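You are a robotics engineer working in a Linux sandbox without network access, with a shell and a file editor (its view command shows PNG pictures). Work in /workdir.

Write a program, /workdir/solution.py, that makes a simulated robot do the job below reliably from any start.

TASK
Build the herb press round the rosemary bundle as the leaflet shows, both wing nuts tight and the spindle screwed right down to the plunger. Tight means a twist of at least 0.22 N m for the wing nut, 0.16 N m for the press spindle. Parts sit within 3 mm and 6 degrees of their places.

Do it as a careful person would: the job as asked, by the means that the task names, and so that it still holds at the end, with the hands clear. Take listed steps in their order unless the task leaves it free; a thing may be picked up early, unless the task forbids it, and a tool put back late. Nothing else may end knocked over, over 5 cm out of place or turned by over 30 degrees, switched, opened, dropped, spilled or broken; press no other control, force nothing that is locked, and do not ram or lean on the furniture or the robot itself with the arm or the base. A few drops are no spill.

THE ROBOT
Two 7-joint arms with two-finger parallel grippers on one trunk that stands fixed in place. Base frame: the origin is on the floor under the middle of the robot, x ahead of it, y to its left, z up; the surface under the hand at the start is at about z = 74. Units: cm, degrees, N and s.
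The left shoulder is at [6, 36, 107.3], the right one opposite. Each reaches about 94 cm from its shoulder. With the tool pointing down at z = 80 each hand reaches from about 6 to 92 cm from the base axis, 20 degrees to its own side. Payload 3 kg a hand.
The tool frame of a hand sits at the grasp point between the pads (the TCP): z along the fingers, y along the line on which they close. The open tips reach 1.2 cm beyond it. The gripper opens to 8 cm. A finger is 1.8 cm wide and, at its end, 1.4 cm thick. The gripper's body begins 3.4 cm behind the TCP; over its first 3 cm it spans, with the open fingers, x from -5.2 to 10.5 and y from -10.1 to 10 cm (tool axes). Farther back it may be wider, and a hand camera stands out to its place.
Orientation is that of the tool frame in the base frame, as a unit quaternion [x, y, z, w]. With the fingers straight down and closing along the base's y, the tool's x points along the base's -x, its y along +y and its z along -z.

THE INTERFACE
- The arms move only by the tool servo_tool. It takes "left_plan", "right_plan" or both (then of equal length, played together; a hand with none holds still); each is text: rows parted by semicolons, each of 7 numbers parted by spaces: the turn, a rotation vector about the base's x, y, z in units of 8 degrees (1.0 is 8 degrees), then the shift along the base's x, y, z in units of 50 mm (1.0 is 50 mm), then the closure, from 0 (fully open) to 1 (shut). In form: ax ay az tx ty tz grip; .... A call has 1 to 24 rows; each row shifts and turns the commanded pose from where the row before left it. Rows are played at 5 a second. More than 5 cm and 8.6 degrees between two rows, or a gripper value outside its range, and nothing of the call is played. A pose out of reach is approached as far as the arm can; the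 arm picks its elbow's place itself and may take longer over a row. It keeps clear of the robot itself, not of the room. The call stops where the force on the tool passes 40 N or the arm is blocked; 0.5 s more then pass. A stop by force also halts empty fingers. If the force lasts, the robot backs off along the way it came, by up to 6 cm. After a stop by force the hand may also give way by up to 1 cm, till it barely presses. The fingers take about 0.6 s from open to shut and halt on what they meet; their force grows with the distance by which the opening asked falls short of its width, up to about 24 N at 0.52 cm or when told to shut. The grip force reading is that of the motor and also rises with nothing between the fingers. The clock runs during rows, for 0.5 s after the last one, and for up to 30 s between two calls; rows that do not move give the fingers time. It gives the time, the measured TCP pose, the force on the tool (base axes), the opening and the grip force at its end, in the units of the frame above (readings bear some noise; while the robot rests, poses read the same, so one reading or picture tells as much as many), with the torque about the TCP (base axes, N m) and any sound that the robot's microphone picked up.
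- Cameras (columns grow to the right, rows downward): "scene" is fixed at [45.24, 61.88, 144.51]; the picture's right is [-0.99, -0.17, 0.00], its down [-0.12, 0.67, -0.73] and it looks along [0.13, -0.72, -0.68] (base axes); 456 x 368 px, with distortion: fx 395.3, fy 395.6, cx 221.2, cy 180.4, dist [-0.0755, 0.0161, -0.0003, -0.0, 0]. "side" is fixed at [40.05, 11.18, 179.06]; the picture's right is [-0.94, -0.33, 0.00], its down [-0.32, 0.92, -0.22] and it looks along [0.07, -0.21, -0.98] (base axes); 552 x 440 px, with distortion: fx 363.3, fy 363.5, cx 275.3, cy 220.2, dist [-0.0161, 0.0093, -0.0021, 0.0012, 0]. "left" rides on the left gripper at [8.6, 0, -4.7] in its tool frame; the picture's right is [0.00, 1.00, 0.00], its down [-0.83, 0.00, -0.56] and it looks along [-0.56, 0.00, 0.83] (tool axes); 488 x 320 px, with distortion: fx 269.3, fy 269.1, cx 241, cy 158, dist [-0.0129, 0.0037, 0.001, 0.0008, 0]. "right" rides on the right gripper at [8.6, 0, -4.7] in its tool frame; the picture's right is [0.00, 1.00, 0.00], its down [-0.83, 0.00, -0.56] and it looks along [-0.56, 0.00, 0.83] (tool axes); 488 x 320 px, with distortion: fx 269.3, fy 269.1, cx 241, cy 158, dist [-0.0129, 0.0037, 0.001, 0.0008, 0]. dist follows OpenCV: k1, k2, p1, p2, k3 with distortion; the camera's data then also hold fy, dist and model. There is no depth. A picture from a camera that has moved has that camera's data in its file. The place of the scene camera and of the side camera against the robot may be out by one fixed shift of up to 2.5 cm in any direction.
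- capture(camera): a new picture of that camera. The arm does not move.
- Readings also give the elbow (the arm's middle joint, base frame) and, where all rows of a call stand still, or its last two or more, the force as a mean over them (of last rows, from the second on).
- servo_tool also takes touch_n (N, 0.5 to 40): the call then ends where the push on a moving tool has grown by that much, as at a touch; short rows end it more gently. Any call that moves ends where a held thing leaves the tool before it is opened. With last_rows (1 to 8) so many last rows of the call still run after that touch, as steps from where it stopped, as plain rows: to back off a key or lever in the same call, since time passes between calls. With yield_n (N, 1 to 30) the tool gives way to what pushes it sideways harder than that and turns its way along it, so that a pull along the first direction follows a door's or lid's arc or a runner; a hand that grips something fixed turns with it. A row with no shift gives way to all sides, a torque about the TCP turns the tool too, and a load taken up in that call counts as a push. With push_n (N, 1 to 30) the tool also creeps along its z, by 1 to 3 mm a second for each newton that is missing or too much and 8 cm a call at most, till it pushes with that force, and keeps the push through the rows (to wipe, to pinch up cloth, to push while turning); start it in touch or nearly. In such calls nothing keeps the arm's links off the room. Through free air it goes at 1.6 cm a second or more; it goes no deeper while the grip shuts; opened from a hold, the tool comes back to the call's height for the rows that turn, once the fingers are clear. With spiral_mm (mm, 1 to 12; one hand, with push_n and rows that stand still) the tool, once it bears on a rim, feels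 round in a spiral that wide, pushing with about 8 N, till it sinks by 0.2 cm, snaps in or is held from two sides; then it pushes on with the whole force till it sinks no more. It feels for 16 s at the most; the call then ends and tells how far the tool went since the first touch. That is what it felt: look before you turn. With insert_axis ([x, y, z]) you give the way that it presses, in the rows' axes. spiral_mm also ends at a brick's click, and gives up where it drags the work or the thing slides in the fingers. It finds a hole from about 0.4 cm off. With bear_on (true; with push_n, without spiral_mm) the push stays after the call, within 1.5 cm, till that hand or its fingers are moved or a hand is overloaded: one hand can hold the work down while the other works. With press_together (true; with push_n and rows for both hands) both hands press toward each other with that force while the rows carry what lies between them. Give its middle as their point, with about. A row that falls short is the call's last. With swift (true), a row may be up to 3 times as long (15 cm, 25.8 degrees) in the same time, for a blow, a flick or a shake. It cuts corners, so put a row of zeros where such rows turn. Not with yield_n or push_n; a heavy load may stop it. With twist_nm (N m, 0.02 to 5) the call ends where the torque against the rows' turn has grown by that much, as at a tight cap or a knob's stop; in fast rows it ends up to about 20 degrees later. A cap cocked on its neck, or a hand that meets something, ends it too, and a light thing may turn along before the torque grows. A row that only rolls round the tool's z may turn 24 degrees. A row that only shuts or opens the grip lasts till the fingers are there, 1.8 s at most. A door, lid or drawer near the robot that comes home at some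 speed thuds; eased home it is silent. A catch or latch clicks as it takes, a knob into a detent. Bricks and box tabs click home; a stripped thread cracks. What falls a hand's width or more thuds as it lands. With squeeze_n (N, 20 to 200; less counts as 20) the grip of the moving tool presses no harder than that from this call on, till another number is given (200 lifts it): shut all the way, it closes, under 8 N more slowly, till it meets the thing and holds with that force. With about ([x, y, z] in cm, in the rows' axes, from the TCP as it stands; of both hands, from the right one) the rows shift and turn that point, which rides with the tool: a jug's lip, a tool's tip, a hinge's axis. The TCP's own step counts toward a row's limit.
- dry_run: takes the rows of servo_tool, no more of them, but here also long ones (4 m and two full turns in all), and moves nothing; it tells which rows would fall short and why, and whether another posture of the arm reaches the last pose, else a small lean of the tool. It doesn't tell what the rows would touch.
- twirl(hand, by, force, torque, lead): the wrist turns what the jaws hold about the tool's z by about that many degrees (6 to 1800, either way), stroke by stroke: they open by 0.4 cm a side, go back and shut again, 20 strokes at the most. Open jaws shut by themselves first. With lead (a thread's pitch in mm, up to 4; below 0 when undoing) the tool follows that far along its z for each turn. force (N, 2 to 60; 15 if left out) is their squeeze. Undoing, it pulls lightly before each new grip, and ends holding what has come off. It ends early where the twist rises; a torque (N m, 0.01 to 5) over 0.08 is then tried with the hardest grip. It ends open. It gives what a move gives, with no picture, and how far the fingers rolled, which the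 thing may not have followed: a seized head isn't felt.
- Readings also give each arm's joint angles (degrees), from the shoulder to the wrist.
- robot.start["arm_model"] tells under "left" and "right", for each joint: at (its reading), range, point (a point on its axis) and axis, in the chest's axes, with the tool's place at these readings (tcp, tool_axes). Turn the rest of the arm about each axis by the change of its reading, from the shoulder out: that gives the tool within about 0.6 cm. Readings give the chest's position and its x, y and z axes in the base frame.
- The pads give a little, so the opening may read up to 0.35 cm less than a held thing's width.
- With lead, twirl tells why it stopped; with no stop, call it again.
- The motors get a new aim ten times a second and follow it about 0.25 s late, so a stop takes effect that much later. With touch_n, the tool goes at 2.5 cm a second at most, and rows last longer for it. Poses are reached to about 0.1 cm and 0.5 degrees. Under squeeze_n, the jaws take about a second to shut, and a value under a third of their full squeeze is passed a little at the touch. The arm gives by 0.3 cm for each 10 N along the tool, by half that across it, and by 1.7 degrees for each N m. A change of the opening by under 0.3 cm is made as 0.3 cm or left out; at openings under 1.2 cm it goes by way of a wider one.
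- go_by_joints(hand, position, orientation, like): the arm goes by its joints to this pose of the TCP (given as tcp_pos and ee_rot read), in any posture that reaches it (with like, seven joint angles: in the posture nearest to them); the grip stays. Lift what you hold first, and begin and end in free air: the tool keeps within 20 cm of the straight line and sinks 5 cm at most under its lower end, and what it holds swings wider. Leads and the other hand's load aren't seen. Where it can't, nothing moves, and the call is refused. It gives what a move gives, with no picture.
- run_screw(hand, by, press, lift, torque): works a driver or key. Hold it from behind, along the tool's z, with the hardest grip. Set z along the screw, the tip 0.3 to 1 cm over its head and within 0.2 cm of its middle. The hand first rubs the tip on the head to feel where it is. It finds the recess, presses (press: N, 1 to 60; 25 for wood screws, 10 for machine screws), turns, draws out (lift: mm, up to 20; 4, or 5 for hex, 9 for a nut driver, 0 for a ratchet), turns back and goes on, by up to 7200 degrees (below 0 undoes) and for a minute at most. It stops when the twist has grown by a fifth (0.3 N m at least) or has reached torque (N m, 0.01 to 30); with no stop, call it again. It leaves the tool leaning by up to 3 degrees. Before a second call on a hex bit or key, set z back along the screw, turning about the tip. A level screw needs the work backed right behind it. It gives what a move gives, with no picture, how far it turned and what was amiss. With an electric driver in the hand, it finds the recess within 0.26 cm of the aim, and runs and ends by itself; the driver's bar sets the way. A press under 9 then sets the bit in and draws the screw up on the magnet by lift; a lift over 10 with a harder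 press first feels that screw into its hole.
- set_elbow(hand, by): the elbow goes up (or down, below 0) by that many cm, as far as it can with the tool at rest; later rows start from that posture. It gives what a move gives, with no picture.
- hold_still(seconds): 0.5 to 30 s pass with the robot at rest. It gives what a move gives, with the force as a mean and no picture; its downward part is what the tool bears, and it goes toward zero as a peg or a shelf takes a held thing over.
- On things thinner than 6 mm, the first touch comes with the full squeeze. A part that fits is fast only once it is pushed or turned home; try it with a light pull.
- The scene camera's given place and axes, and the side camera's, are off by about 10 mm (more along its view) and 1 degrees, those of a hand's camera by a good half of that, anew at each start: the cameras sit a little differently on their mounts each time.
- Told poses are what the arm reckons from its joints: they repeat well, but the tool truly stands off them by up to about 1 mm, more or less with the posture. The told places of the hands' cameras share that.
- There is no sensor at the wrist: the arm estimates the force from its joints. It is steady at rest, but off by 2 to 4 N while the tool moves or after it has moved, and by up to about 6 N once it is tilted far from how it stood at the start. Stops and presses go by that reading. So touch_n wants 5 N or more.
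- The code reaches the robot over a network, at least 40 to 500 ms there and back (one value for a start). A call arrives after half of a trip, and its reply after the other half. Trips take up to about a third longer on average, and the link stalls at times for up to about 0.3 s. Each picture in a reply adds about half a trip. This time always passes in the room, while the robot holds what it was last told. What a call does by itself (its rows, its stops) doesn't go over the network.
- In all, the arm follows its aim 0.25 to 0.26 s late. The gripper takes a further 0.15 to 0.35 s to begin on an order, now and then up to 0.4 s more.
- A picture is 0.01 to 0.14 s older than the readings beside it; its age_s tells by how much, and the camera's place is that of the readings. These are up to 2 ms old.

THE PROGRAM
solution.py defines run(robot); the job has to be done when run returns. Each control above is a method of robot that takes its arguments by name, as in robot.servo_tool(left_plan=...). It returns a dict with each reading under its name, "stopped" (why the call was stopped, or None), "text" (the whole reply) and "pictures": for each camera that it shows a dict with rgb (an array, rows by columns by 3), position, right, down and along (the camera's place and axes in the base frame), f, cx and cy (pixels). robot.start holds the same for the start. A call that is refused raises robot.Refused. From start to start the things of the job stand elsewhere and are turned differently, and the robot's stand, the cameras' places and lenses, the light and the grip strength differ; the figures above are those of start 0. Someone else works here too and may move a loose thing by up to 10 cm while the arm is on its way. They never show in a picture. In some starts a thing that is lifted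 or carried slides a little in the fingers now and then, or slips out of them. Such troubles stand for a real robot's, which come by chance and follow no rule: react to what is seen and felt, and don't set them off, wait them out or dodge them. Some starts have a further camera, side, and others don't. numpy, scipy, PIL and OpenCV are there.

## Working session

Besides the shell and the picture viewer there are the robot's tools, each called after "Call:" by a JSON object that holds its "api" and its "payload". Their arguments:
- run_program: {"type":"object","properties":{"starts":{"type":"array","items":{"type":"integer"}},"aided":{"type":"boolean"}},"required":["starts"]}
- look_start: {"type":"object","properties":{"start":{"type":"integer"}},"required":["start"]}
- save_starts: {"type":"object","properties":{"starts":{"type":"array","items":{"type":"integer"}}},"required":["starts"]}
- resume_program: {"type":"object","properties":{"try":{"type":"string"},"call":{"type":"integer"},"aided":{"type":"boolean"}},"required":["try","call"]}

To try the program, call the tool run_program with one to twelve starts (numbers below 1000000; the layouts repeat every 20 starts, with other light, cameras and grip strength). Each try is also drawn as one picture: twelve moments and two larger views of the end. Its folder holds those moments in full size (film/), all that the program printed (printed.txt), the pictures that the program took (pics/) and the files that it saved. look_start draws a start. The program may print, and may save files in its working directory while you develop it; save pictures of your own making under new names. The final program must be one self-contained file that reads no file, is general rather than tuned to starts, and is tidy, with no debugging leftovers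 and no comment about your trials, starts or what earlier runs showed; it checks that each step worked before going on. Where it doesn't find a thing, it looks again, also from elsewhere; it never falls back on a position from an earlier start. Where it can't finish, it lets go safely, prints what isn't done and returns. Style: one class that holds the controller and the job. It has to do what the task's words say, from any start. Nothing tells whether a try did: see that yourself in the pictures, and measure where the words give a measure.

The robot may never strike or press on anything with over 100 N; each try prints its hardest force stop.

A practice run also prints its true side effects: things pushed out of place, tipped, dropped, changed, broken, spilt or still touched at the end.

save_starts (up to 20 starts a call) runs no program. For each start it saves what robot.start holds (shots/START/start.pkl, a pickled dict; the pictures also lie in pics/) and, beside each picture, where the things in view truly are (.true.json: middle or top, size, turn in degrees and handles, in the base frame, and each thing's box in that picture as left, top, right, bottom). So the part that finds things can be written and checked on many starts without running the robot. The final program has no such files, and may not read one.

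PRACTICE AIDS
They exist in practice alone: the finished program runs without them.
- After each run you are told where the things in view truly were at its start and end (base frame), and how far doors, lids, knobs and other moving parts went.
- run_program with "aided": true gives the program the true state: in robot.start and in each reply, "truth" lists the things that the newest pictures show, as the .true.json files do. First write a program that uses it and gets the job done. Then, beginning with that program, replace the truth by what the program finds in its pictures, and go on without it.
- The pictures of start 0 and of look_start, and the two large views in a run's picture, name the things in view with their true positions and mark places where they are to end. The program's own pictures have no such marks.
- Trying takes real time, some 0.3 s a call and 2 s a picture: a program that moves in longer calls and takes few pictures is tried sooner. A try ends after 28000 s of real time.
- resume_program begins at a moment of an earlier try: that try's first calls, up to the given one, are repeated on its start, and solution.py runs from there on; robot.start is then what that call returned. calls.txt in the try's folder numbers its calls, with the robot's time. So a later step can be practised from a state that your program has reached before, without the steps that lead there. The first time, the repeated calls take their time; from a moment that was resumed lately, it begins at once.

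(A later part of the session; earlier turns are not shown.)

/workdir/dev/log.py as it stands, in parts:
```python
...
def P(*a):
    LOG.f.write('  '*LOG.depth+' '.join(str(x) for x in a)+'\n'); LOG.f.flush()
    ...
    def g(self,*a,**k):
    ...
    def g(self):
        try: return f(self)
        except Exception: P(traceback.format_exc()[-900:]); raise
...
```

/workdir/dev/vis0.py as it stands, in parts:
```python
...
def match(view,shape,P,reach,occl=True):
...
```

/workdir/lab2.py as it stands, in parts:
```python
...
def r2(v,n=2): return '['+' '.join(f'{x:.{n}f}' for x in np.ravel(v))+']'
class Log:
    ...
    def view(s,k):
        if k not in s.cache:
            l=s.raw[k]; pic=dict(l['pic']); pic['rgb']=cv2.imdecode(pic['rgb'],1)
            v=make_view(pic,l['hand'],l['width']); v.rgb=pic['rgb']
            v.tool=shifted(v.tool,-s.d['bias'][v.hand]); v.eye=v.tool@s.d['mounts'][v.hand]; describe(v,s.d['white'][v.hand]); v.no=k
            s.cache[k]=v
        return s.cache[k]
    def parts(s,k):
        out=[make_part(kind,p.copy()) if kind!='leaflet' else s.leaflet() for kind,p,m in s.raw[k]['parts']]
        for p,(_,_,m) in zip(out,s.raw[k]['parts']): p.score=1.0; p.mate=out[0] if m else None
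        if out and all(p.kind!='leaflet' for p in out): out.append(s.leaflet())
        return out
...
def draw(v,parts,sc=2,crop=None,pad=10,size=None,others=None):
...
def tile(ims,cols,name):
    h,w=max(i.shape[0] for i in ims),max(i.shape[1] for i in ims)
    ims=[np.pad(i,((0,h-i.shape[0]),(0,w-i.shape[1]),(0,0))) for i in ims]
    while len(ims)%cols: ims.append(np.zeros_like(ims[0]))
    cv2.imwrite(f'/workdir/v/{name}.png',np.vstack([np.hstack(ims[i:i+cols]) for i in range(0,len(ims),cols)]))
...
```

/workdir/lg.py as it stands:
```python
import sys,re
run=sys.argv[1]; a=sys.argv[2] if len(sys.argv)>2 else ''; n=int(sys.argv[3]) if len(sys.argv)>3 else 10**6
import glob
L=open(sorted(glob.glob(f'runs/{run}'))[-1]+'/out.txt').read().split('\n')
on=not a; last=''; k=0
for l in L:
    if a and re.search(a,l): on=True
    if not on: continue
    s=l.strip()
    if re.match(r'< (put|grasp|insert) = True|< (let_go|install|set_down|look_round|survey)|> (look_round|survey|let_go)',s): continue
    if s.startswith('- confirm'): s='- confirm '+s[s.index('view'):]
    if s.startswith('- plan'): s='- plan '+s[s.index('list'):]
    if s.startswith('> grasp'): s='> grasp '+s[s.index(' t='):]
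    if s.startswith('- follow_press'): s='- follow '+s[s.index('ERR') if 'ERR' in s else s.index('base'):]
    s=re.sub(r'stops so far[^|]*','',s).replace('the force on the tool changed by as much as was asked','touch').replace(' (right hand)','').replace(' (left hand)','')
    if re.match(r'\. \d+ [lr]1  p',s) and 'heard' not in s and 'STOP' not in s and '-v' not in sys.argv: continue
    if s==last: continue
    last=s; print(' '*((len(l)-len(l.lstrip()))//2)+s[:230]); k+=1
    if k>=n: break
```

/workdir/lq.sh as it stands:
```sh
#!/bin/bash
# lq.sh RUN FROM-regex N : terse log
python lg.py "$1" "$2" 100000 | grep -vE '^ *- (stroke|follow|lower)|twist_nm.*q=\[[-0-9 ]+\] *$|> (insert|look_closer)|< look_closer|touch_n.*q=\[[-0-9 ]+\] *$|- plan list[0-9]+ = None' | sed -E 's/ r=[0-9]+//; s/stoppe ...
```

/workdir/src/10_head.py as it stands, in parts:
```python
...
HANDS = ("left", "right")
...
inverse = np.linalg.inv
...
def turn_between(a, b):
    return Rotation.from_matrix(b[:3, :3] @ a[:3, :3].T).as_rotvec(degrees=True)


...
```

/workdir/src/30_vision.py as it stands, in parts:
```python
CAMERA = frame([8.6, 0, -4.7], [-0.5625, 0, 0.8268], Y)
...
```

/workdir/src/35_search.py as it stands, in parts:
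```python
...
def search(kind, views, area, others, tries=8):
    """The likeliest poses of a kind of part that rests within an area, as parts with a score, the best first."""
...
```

```bash
cd /workdir && ./lq.sh 021_start214 'install nut' 22 200 | sed -E 's/ q=\[[^]]*\]//' | tail -19 | head -12; echo ...; python lg.py 021_start214 't=687' 36 | grep -vE 'look_|follow' | sed -E 's/ r=[0-9]+//; s/stopped in row [0-9]+: //; s/ x \[[^]]*\]//; s/ q=\[[^]]*\]//' | cut -c1-170 | sed -n 3,32p
```

```text
 - plan list52 = way(r [61.9 -29.8 76.3] lean 19 roll 36 str 47 glean 70 at [0.0 0.0 1.4] cost 2.2)
 > grasp  t=389.5 n=216
  . 217 elbow right [24.5, -41.8, 133.62] t=393.9 ['right hand out of reach, approached as far as the arm can: row 1']
  - confirm view58 = True nut [62.02 -29.51 75.62] tilt 89.4 sc 1.00 ERR [0.02 -0.01 0.02] ttilt 90 yaw -15/-15 rate 1.16
  . 222 r1 {'squeeze_n': 200} p=[61.98, -29.86, 76.26] F=[-1.0, -1.5, -0.2] M=0.08 w=3.76 g=28.9
 - measure_load view59 = True nut [62.10 -29.52 81.59] tilt 89.2 sc 1.00 ERR [-0.00 -0.02 -0.01] ttilt 91 yaw -15/-15 held [-1.10 0.00 1.08] ax [0.94 0.00 -0.34] 1.13 []
 > put on right board [7.1 2.1 4.3] t=404.5 n=224
  . 226 elbow right [27.21, -41.61, 131.51] t=406.5 ['right hand out of reach, approached as far as the arm can: row 1']
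  - measure_load view60 = True nut [68.36 -40.08 81.82] tilt 0.2 sc 1.00 ERR [-0.04 -0.08 -0.08] ttilt 2 yaw -176/-176 held [-1.10 0.00 1.08] ax [0.94 0.00 -0.34] 1.17 []
  - confirm view61 = False nut [68.29 -39.98 79.38] tilt 0.0 sc 1.00 ERR [1.09 -2.58 3.78] ttilt 90 yaw -176/-177 rate 0.21
 > find nut [68.29 -39.98 79.38] tilt 0.0 sc 0.00 ERR [1.09 -2.58 3.78] ttilt 90 yaw -176/-177 t=425.9 n=237
 < find = None nut [67.29 -38.37 75.58] tilt 89.8 sc 1.00 ERR [0.09 -0.97 -0.02] ttilt 90 yaw 4/-177
...
 < find = None nut [65.77 -24.74 75.62] tilt 87.7 sc 1.00 ERR [-0.03 -0.04 0.02] ttilt 90 yaw 48/48
 - plan list52 = None
 - plan list52 = way(r [66.0 -25.0 76.2] lean 18 roll 92 str 57 glean 70 at [0.0 0.0 1.4] cost 3.0)
 > grasp  t=704.8 n=382
  - confirm view86 = True nut [65.77 -24.73 75.60] tilt 88.8 sc 1.00 ERR [-0.03 -0.03 -0.00] ttilt 90 yaw 48/48 rate 1.06
  . 386 r9 {'touch_n': 9} p=[66.06, -25.02, 76.28] F=[0.1, 0.6, 0.7] M=0.1 w=5.59 g=0.0
  . 387 r1 {'squeeze_n': 200} p=[66.04, -25.04, 76.27] F=[-0.5, -0.1, -0.7] M=0.08 w=3.76 g=28.8
 . 388 r5 {'touch_n': 15} p=[66.06, -24.98, 82.23] F=[-0.9, -0.1, -1.0] M=0.02 w=3.76 g=28.9
 - measure_load view87 = True nut [65.83 -24.76 81.58] tilt 89.0 sc 1.00 ERR [0.03 -0.06 -0.02] ttilt 90 yaw 49/47 held [-1.11 0.00 1.09] ax [0.94 0.00 -0.34] 1.09 []
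 > put on right board [7.1 2.1 4.3] t=720.8 n=389
  - measure_load view88 = True nut [68.36 -39.97 81.83] tilt 0.4 sc 1.00 ERR [0.06 -0.07 0.03] ttilt 1 yaw -176/-176 held [-1.11 0.00 1.09] ax [0.94 0.00 -0.34] 1.18 []
  > insert right [68.10 -40.59 79.71] on right board [7.1 2.1 4.3] [0.00 0.00 0.00] t=734.4 n=395
   . 396 r5 {'touch_n': 8} p=[68.13, -40.58, 80.26] F=[-0.5, -2.9, 0.6] M=-0.01 w=3.74 g=28.9
    . 397 r5 {'touch_n': 6} p=[68.12, -40.63, 79.79] F=[0.8, -2.3, 2.0] M=0.16 w=2.45 g=0.0 STOP touch;
   - lower right 79.71 = None left 0.08
  < insert = False
 < put = False
 > find nut [68.26 -39.96 79.46] tilt 0.0 sc 0.00 ERR [-0.74 -0.76 0.06] ttilt 2 yaw -176/-107 t=738.2 n=397
 < find = None nut [70.03 -41.39 77.07] tilt 94.7 sc 1.00 ERR [3.53 -4.19 1.47] ttilt 90 yaw -137/-161
 - plan list8 = None
 - plan list8 = way(r [69.8 -41.1 76.1] lean 5 roll 87 str 55 glean -90 at [0.0 0.0 1.4] cost 5.7)
 > grasp  t=749.7 n=404
  - confirm view92 = False nut [70.03 -41.39 77.07] tilt 94.7 sc 1.00 ERR [3.53 -4.19 1.47] ttilt 90 yaw -137/-161 rate 0.28
 < grasp = False
 > find nut [70.03 -41.39 77.07] tilt 94.7 sc 0.00 ERR [3.53 -4.19 1.47] ttilt 90 yaw -137/-161 t=757.6 n=406
```

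```bash
cd /workdir && grep -E '^ *\. (22[7-9]|23[0-6]) ' runs/021_start214/out.txt | cut -c1-220; grep -E '^ *\. (39[5-9]) ' runs/021_start214/out.txt | cut -c1-250; sed -n 7,11p runs/021_start208/out.txt | cut -c1-120; grep follow_press runs/021_start208/out.txt | sed -E 's/.*ERR//' | head -14 | tr '\n' ';'; python - <<'E'
from lab2 import *
L=Log('021_start208'); ims=[]
for k in (28,40):
    v=L.view(k); P=L.parts(k); ims.append(draw(v,[P[0]],2,others=P)[:,:])
L=Log('021_start214')
for k in (60,88):
    v=L.view(k); P=L.parts(k); ims.append(draw(v,[P[2]],2,others=P)[:,:])
tile([cv2.resize(i,None,fx=.75,fy=.75,interpolation=cv2.INTER_AREA) for i in ims],2,'a')
E
```

```text
    . 231 r1  p=[68.14, -40.53, 82.31] F=[-2.5, -2.3, 2.2] M=-0.15 w=3.76 g=28.8 q=[13 101 66 70 37]  
      . 232 r5 {'touch_n': 8} p=[68.13, -40.57, 80.38] F=[-0.5, -3.8, 1.3] M=0.05 w=3.76 g=29.6 q=[13 100 66 70 36]  
        . 233 r5 {'touch_n': 6} p=[68.14, -40.55, 79.73] F=[-1.3, -2.3, 4.8] M=0.04 w=3.74 g=29.0 q=[13 99 66 70 35]  
    . 234 r1  p=[68.14, -40.56, 79.6] F=[-1.2, -2.5, 2.3] M=-0.01 w=5.03 g=0.0 q=[13 99 66 70 35]  
    . 236 r1  p=[66.6, -46.72, 82.62] F=[-0.6, -1.7, 1.4] M=-0.14 w=8.01 g=0.1 q=[10 98 62 76 37]  
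    . 395 r1  p=[68.06, -40.55, 82.29] F=[-0.6, -4.1, 0.7] M=-0.08 w=3.74 g=28.6 q=[8 101 69 72 36]  
      . 396 r5 {'touch_n': 8} p=[68.13, -40.58, 80.26] F=[-0.5, -2.9, 0.6] M=-0.01 w=3.74 g=28.9 q=[8 99 69 72 34]  
        . 397 r5 {'touch_n': 6} p=[68.12, -40.63, 79.79] F=[0.8, -2.3, 2.0] M=0.16 w=2.45 g=0.0 q=[8 99 69 72 34] STOP stopped in row 5 (right hand): the force on the tool changed by as much as was asked; 
    base [62.90 -7.19 81.45] tilt 0.0 sc 0.91 ERR [-0.00 0.01 -0.05] ttilt 0 yaw 143/143
    left board [64.46 22.04 74.40] tilt 0.0 sc 1.01
    right board [64.86 -39.66 76.15] tilt 0.0 sc 0.62
    pan [61.26 20.26 76.38] tilt 0.0 sc 0.97 ERR [-0.04 -0.14 -0.02] ttilt 0 yaw 25/158
    disc [74.68 29.54 75.80] tilt 0.0 sc 1.07 ERR [-0.12 -0.16 0.00] ttilt 0 yaw -8/-2
 [0.02 -0.26 -0.05] ttilt 0 yaw 143/143 fit 0.59; [0.06 -0.42 -0.05] ttilt 0 yaw 142/143 fit 0.66; [0.14 -0.27 -0.05] ttilt 0 yaw 142/143 fit 0.43; [0.14 -0.27 -0.05] ttilt 0 yaw 143/143 fit 0.45; [0.01 -0.17 -0.05] ttilt 0 yaw 143/143 fit 0.58; [-0.08 -0.12 -0.05] ttilt 0 yaw 142/143 fit 0.76; [-0.08 -0.10 -0.05] ttilt 0 yaw 143/143 fit 0.80; [0.07 -0.46 -0.05] ttilt 0 yaw 142/143 fit 0.65; [0.05 -0.32 -0.05] ttilt 0 yaw 143/143 fit 0.38; [-0.05 -0.13 -0.05] ttilt 0 yaw 142/143 fit 0.74; [-0.07 -0.16 -0.05] ttilt 0 yaw 142/143 fit 0.72; [-0.05 -0.12 -0.05] ttilt 0 yaw 142/143 fit 0.70; [-0.04 -0.14 -0.05] ttilt 0 yaw 142/143 fit 0.67; [-0.05 -0.12 -0.05] ttilt 0 yaw 142/143 fit 0.70;
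```

View /workdir/v/a.png

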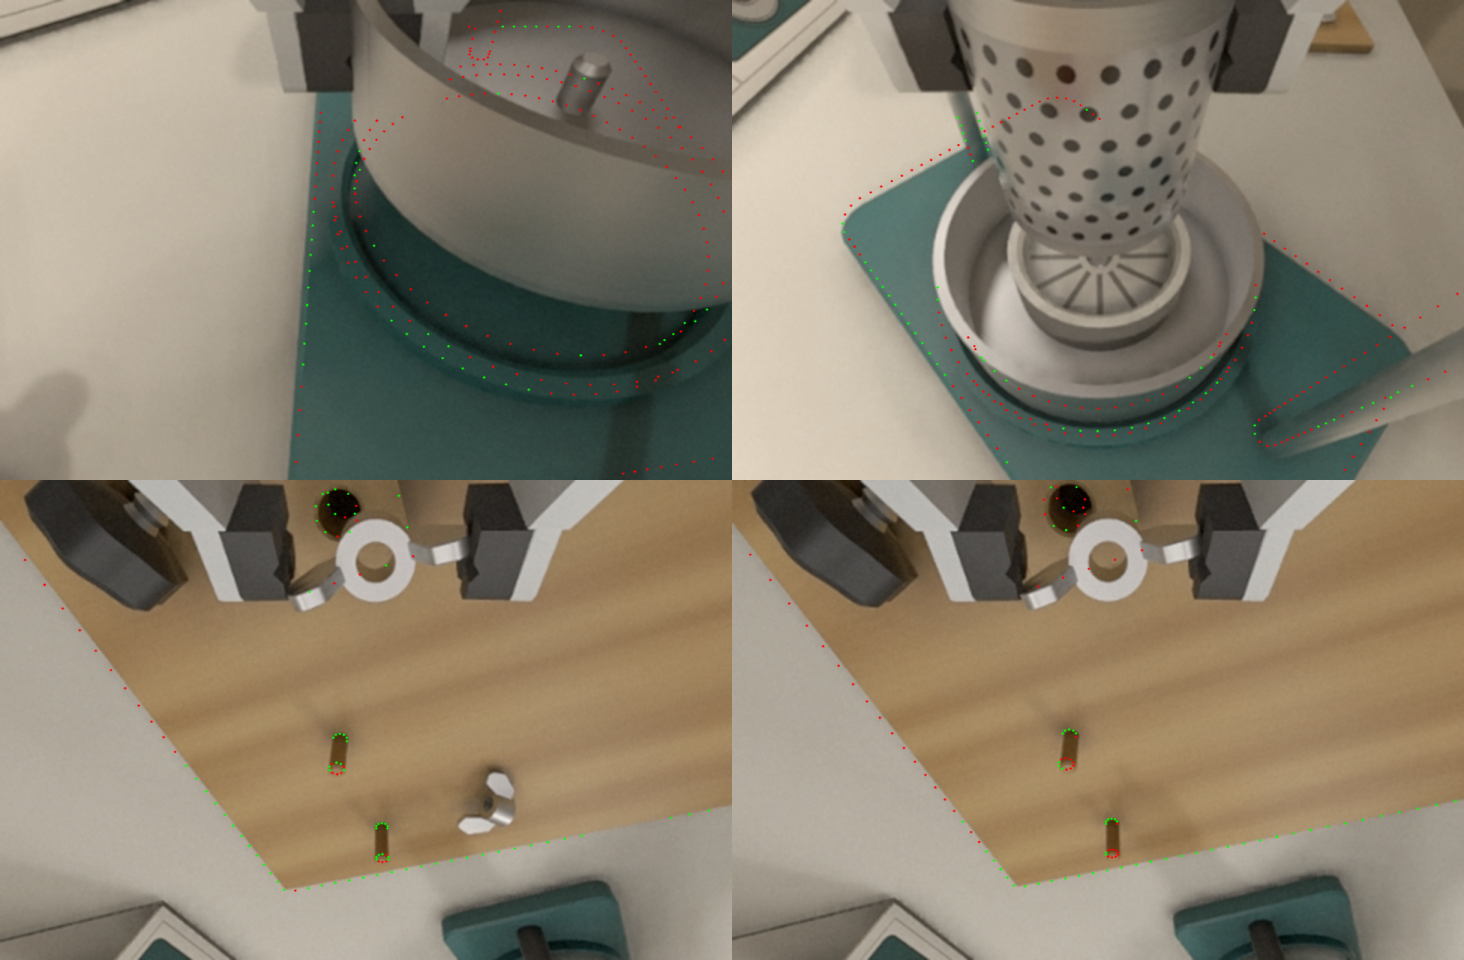

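```bash
cd /workdir && cat > t47.py <<'E'
# refit mounts with the survey and later views of the press
from lab2 import *
import re
for run in sys.argv[1:]:
  for d in sorted(glob.glob('runs/'+run)):
    L=Log(os.path.basename(d)); out=open(d+'/out.txt').read()
    E={'l':[],'r':[]}; h='l'
    for l in out.split('\n'):
        m=re.match(r' *\. \d+ ([lr])\d',l)
        if m: h=m.group(1)
        m=re.search(r'follow_press list1 .*ERR \[(\S+) (\S+) .* fit (\S+)',l)
        if m: E[h].append([float(x) for x in m.groups()])
    s=d[5:]
    for h,hand in zip('lr',HANDS):
        e=np.array(E[h]); M=inverse(CAMERA)@L.d['mounts'][hand]
        if len(e): s+=f' | {h} mean {r2(e[:,:2].mean(0))} max {np.linalg.norm(e[:,:2],axis=1).max():.2f} fit {e[:,2].min():.2f} mount {r2(M[:3,3])} {r2(turn_between(np.eye(4),M),1)} bias {r2(L.d["bias"][hand],1)}'
    print(s)
E
python t47.py '021_*'
```

```text
021_start200 | l mean [0.02 0.03] max 0.06 fit 0.67 mount [0.26 0.04 0.02] [-0.0 0.2 0.1] bias [-0.1 0.0 -0.1] | r mean [0.08 0.05] max 0.23 fit 0.55 mount [-0.70 -0.08 -0.86] [0.4 -0.5 -0.5] bias [0.1 0.0 0.1]
021_start201 | l mean [0.06 0.07] max 0.20 fit 0.68 mount [0.60 -0.12 0.81] [0.3 -0.5 0.4] bias [0.1 -0.0 -0.1] | r mean [0.02 0.01] max 0.07 fit 0.73 mount [-0.17 -0.35 0.66] [-0.1 0.5 0.0] bias [-0.1 -0.1 0.1]
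021_start203 | l mean [0.05 0.08] max 0.12 fit 0.65 mount [0.27 0.02 -1.08] [0.2 0.1 0.3] bias [-0.1 0.0 -0.1] | r mean [-0.04 -0.01] max 0.19 fit 0.36 mount [-0.62 0.07 0.45] [-0.1 -0.3 -0.0] bias [0.1 0.1 0.1]
021_start205 | l mean [0.12 0.02] max 0.15 fit 0.69 mount [0.21 0.13 -0.07] [-0.2 0.1 -0.2] bias [-0.1 0.1 -0.1] | r mean [-0.02 -0.05] max 1.51 fit 0.44 mount [0.17 -0.06 1.59] [0.6 -0.2 -0.1] bias [0.1 0.0 0.1]
021_start207 | l mean [0.04 -0.11] max 0.14 fit 0.71 mount [0.04 -0.59 -0.41] [-0.4 -0.5 0.5] bias [0.0 0.1 -0.1]
021_start208 | l mean [-0.01 -0.17] max 0.32 fit 0.38 mount [-0.20 0.15 1.01] [-0.3 -0.0 -0.2] bias [0.0 -0.1 -0.0] | r mean [0.02 0.10] max 0.22 fit 0.40 mount [-0.03 -0.34 -0.52] [-0.4 -0.5 0.1] bias [-0.1 0.0 0.1]
021_start209 | l mean [-0.07 -0.04] max 0.12 fit 0.70 mount [-0.20 0.39 0.58] [0.3 -0.1 -0.1] bias [-0.1 0.0 -0.1] | r mean [-0.11 -0.05] max 0.18 fit 0.64 mount [0.59 0.33 0.15] [0.1 0.1 0.1] bias [0.1 0.1 0.1]
021_start210 | l mean [0.01 0.02] max 0.07 fit 0.71 mount [-0.89 0.23 0.78] [0.0 0.4 0.1] bias [0.1 -0.0 -0.1] | r mean [0.00 0.02] max 0.14 fit 0.60 mount [-0.01 0.27 -0.51] [0.4 -0.1 -0.1] bias [-0.1 -0.1 0.1]
021_start214 | l mean [-0.06 0.04] max 0.09 fit 0.70 mount [0.22 0.53 0.43] [-0.3 0.5 -0.4] bias [0.1 -0.1 -0.1] | r mean [-0.02 0.11] max 0.23 fit 0.46 mount [0.03 0.55 0.62] [-0.5 0.7 0.0] bias [-0.2 -0.0 0.1]
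021_start215 | l mean [0.02 0.03] max 0.08 fit 0.73 mount [0.12 0.31 1.02] [0.3 -0.3 0.3] bias [-0.1 0.0 -0.1] | r mean [-0.04 -0.06] max 0.21 fit 0.49 mount [-0.72 -0.15 0.81] [-0.1 0.3 0.1] bias [0.1 0.1 0.1]
021_start218 | l mean [0.06 0.05] max 0.09 fit 0.66 mount [0.20 -0.03 0.93] [-0.3 0.1 0.3] bias [0.1 -0.0 -0.1]
021_start219 | l mean [0.04 0.06] max 0.11 fit 0.14 mount [-0.14 0.32 0.85] [-0.0 0.9 0.3] bias [-0.0 0.1 -0.0] | r mean [0.05 0.05] max 0.23 fit 0.52 mount [0.10 0.38 -0.85] [-0.0 -0.2 -0.1] bias [0.2 0.0 0.1]
```

```bash
cd /workdir && cat > t48.py <<'E'
import re,glob,numpy as np,sys
for d in sorted(sum([glob.glob('runs/'+p) for p in sys.argv[1:]],[])):
    try: L=open(d+'/out.txt').read().split('\n')
    except: continue
    kind=''; g=None; picks=0; ev=[]
    for i,l in enumerate(L):
        s=l.strip()
        if s.startswith('> grasp'): kind=s.split()[2]
        m=re.match(r"\. (\d+) [lr]1 \{'squeeze_n.*p=\[(.*?)\]",s)
        if m: g=np.array(eval(m.group(2))); gn=int(m.group(1)); picks+=1
        if 'left the tool' in s:
            p=np.array(eval(re.search(r'p=\[(.*?)\]',s).group(1)))
            f=next((x for x in L[i:] if '< find' in x),'')
            m=re.search(r'\[(\S+) (\S+) (\S+)\] tilt (\S+).*ERR \[(\S+) (\S+) (\S+)\] ttilt (\d+)',f)
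            land=''
            if m: v=np.array([float(x) for x in m.groups()]); t=v[:3]-v[4:7]; land=f'-> moved {np.linalg.norm((t-p)[:2]):.0f} z {t[2]:.1f} tilt {v[7]:.0f} err {np.linalg.norm(v[4:7]):.1f}'
            ev.append(f'   {kind} pick#{picks} call+{int(s.split()[1])-gn} up {p[2]-g[2]:.0f} along {np.linalg.norm((p-g)[:2]):.0f} {land}')
    if ev: print(d[5:],picks,'picks'); print('\n'.join(ev))
E
python t48.py '01[789]_*' '021_*'; grep -n "follow_press" runs/021_start205/out.txt | sed -E 's/:.*ERR/ /' | head -12 | tr '\n' ';'
```

```text
017_start19 19 picks
   bundle pick#8 call+1 up 5 along 0 -> moved 0 z 77.3 tilt 0 err 0.0
   bundle pick#9 call+4 up 11 along 25 -> moved 4 z 76.1 tilt 90 err 0.1
   nut pick#19 call+1 up 6 along 0 -> moved 3 z 89.7 tilt 0 err 11.4
017_start2 22 picks
   nut pick#14 call+1 up 4 along 0 -> moved 0 z 89.5 tilt 0 err 0.1
   nut pick#15 call+1 up 4 along 0 -> moved 0 z 89.5 tilt 0 err 0.1
   nut pick#16 call+1 up 4 along 0 -> moved 0 z 89.5 tilt 0 err 0.1
   nut pick#17 call+1 up 5 along 0 -> moved 0 z 89.5 tilt 0 err 0.1
   nut pick#18 call+1 up 4 along 0 -> moved 0 z 89.5 tilt 0 err 0.1
   nut pick#19 call+1 up 4 along 0 -> moved 0 z 89.5 tilt 0 err 0.0
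   nut pick#20 call+1 up 4 along 0 -> moved 0 z 89.5 tilt 0 err 0.0
   nut pick#21 call+1 up 5 along 0 -> moved 0 z 89.5 tilt 0 err 0.1
   nut pick#22 call+1 up 5 along 0 
017_start4 15 picks
   nut pick#13 call+1 up 6 along 0 -> moved 1 z 89.1 tilt 0 err 0.1
   nut pick#14 call+1 up 6 along 0 -> moved 1 z 89.1 tilt 0 err 0.2
   nut pick#15 call+1 up 6 along 0 -> moved 1 z 89.1 tilt 0 err 14.9
017_start7 20 picks
   crossbar pick#9 call+1 up 6 along 0 -> moved 0 z 75.7 tilt 0 err 0.1
   nut pick#11 call+3 up 6 along 0 -> moved 4 z 75.6 tilt 122 err 0.1
018_start106 17 picks
   nut pick#9 call+1 up 6 along 0 -> moved 4 z 75.6 tilt 90 err 0.1
   nut pick#11 call+4 up 8 along 5 -> moved 1 z 75.6 tilt 122 err 0.1
019_start5011 5 picks
   spindle pick#4 call+4 up 5 along 2 -> moved 4 z 76.4 tilt 75 err 0.2
021_start200 20 picks
   tube pick#4 call+4 up 14 along 0 -> moved 2 z 77.8 tilt 0 err 0.1
   tube pick#5 call+4 up 18 along 2 -> moved 4 z 77.8 tilt 0 err 1.0
   nut pick#12 call+1 up 3 along 0 -> moved 1 z 75.6 tilt 90 err 0.1
021_start207 9 picks
   disc pick#4 call+4 up 7 along 36 -> moved 0 z 77.0 tilt 0 err 0.0
   sleeve pick#9 call+4 up 17 along 13 -> moved 7 z 75.7 tilt 90 err 0.0
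021_start208 18 picks
   sleeve pick#7 call+4 up 17 along 28 -> moved 6 z 79.5 tilt 0 err 0.0
   nut pick#10 call+5 up 12 along 22 -> moved 7 z 75.6 tilt 90 err 8.3
   nut pick#11 call+1 up 4 along 0 -> moved 1 z 75.9 tilt 0 err 0.0
   nut pick#12 call+1 up 3 along 0 -> moved 0 z 75.9 tilt 0 err 0.0
36  [0.08 0.01 -0.05] ttilt 0 yaw 140/140 fit 0.69;47  [0.09 0.01 -0.05] ttilt 0 yaw 140/140 fit 0.79;63  [0.12 0.04 -0.05] ttilt 0 yaw 140/140 fit 0.78;74  [0.09 0.02 -0.05] ttilt 0 yaw 140/140 fit 0.81;91  [0.13 0.02 -0.05] ttilt 0 yaw 140/140 fit 0.80;102  [0.13 0.03 -0.05] ttilt 0 yaw 140/140 fit 0.81;118  [0.12 0.01 -0.05] ttilt 0 yaw 140/140 fit 0.77;129  [0.13 0.03 -0.05] ttilt 0 yaw 140/140 fit 0.77;145  [0.15 0.00 -0.05] ttilt 0 yaw 140/140 fit 0.78;156  [0.13 0.01 -0.05] ttilt 0 yaw 140/140 fit 0.77;172  [0.06 -0.01 -0.05] ttilt 0 yaw 140/140 fit 0.72;184  [0.06 -0.00 -0.05] ttilt 0 yaw 140/140 fit 0.77;
```

```bash
cd /workdir && python an.py 021_start205 021_start215 021_start209 021_start219 021_start207| cut -c1-250; grep -n "follow_press" runs/021_start205/out.txt | sed -E 's/:.*ERR/ /' | tail -n +13 | cut -c1-60 | tr '\n' ';'
```

```text
021_start205 
  tube t129 n66: g >disc el 
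  nut t318 n184: F g sd >board g >base screw+ F 
  nut t516 n286: F g >block LEANT313(right forearm 13) F F 
  RuntimeError: no hand can get at the nut 
  end 607.4 real 1973 ['nut', 'spindle']
021_start215 
  base: g el 
  sleeve t289 n162: el g >base 
  nut t351 n202: F g >board el g >block LEANT249(right forearm 14) g- g >base screw+ F 
  nut t577 n329: F g >block LEANT354(right forearm 21) LEANT355(right forearm 5) g- g >block g >block g >block g >block g >block g >block g >block g >block g >block g >block g >block g >block 
  RuntimeError: the nut won't go into its place 
  end 886.0 real 2477 ['nut', 'spindle']
021_start209 
  pan t36 n27: el g >base el 
  nut t313 n186: F g >block g- F g- F g- F g- F g- F g- F g- F g- F g- F g- F g- F g- F g- 
  RuntimeError: the nut won't go into its place 
  end 613.5 real 1523 ['nut', 'nut', 'spindle']
021_start219 
  base: el g el 
  nut t343 n200: F el g >board g >block g >base screw+ F 
  nut t589 n336: F c- g- F c- g- F g sd >board c- F WIDE el WIDE short487 el F F 
  RuntimeError: no hand can get at the nut el 
  end 1025.4 real 2635 ['nut', 'spindle']
021_start207 
  base: g el g 
  disc t163 n80: g >pan SLIP91 p- F 
  tube t190 n98: g- F g >disc 
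  sleeve t319 n183: g >base SLIP195 p- F F F 
  RuntimeError: no hand can get at the sleeve 
  end 401.7 real 992 ['sleeve', 'sleeve', 'crossbar', 'nut', 'nut', 'spindle']
200  [0.04 -0.01 -0.05] ttilt 0 yaw 140/140 fit 0.72;212  [0.05 -0.01 -0.05] ttilt 0 yaw 140/140 fit 0.75;228  [0.05 -0.01 -0.05] ttilt 0 yaw 140/140 fit 0.89;239  [0.04 0.00 -0.05] ttilt 0 yaw 140/140 fit 0.75;248  [0.12 0.20 -0.05] ttilt 0 yaw 140/140 fit 0.64;268  [0.12 0.20 -0.05] ttilt 0 yaw 140/140 fit 0.44;279  [0.12 0.20 -0.05] ttilt 0 yaw 140/140 fit 0.69;294  [0.10 0.01 -0.05] ttilt 0 yaw 140/140 fit 0.72;367  [0.14 0.05 -0.05] ttilt 0 yaw 140/140 fit 0.72;376  [0.22 0.14 -0.05] ttilt 0 yaw 140/140 fit 0.66;394  [0.22 0.14 -0.05] ttilt 0 yaw 140/140 fit 0.79;405  [-1.08 -1.06 -0.05] ttilt 0 yaw 140/150 fit 0.67;418  [-1.08 -1.06 -0.05] ttilt 0 yaw 140/150 fit 0.48;431  [-1.08 -1.06 -0.05] ttilt 0 yaw 140/150 fit 0.47;
```

```bash
cd /workdir && ls && wc -l src/*.py && cat src/10_head.py
```

```text
an.py
build.py
dev
dump.py
dv.py
ed.py
fk.py
lab.py
lab2.py
lg.py
lq.sh
mosaic.py
pics
runs
shots
show.py
solution.py
src
start0
t1.py
t10.py
t11.py
t12.py
t13.py
t14.py
t15.py
t16.py
t17.py
t18.py
t19.py
t2.py
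t20.py
t21.py
t22.py
t23.py
t24.py
t25.py
t26.py
t27.py
t28.py
t29.py
t3.py
t30.py
t31.py
t32.py
t33.py
t34.py
t35.py
t36.py
t37.py
t38.py
t39.py
t4.py
t40.py
t41.py
t42.py
t43.py
t44.py
t45.py
t46.py
t47.py
t48.py
t5.py
t6.py
t7.py
t8.py
t9.py
t9b.py
t_ba.py
t_cal.py
t_dim.py
v
   95 src/10_head.py
  107 src/20_shapes.py
   48 src/25_parts.py
  257 src/30_vision.py
  229 src/35_search.py
  179 src/38_plan.py
  721 src/40_press.py
 1636 total
"""Builds the herb press round the rosemary bundle, in the order of its leaflet.

Lengths are in cm and angles in degrees. Poses are 4 x 4 matrices in the robot's base frame,
unless a name says that they are relative to the tool or to the press.
"""
from collections import Counter
from contextlib import suppress
from itertools import combinations, islice
from types import SimpleNamespace as Record

import cv2
import numpy as np
from scipy.optimize import least_squares
from scipy.spatial import cKDTree
from scipy.spatial.transform import Rotation

HANDS = ("left", "right")
X, Y, Z = np.eye(3)
inverse = np.linalg.inv


def changed(record, **changes):
    return Record(**{**vars(record), **changes})


def unit(v):
    v = np.asarray(v, float)
    return v / np.maximum(np.linalg.norm(v, axis=-1, keepdims=True), 1e-9)


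def pose(at=(0, 0, 0), turn=(0, 0, 0)):
    """The pose at a point, turned by a rotation vector or a rotation matrix."""
    turn = np.asarray(turn, float)
    out = np.eye(4)
    out[:3, :3] = turn if turn.ndim == 2 else cv2.Rodrigues(np.radians(turn))[0]
    out[:3, 3] = at
    return out


def frame(at, z, x):
    """The pose at a point with the given z axis and its x axis as near to x as can be."""
    z = unit(z)
    x = unit(x - z * np.dot(x, z))
    return pose(at, np.column_stack([x, np.cross(z, x), z]))


def apply(a, points):
    return np.asarray(points, float) @ a[:3, :3].T + a[:3, 3]


def shifted(a, by):
    return pose(a[:3, 3] + by, a[:3, :3])


def turned(a, turn, about):
    """The pose turned about a point by a rotation vector."""
    return pose(about, turn) @ pose(-np.asarray(about, float)) @ a


def turn_between(a, b):
    return Rotation.from_matrix(b[:3, :3] @ a[:3, :3].T).as_rotvec(degrees=True)


def heading(angle):
    angle = np.radians(angle)
    return np.stack([np.cos(angle), np.sin(angle), np.zeros_like(angle)], axis=-1)


def bearing(v):
    return np.degrees(np.arctan2(v[1], v[0]))


def angle_between(u, v):
    return np.degrees(np.arccos(np.clip(np.dot(unit(u), unit(v)), -1, 1)))


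def wrap(angle, period=360.0):
    return (angle + period / 2) % period - period / 2


def hand_down(at, yaw=0.0):
    """The tool pointing down; at yaw 0 its camera is on the robot's side."""
    return frame(at, -Z, -heading(yaw))


def leaning(tool):
    return angle_between(tool[:3, 2], -Z)


def swing_twist(tool):
    """Splits a tool's orientation into its lean from straight down and its yaw."""
    lean = unit(np.cross(-Z, tool[:3, 2])) * leaning(tool)
    return lean, bearing(-(pose(turn=-lean) @ tool)[:3, 0])
```

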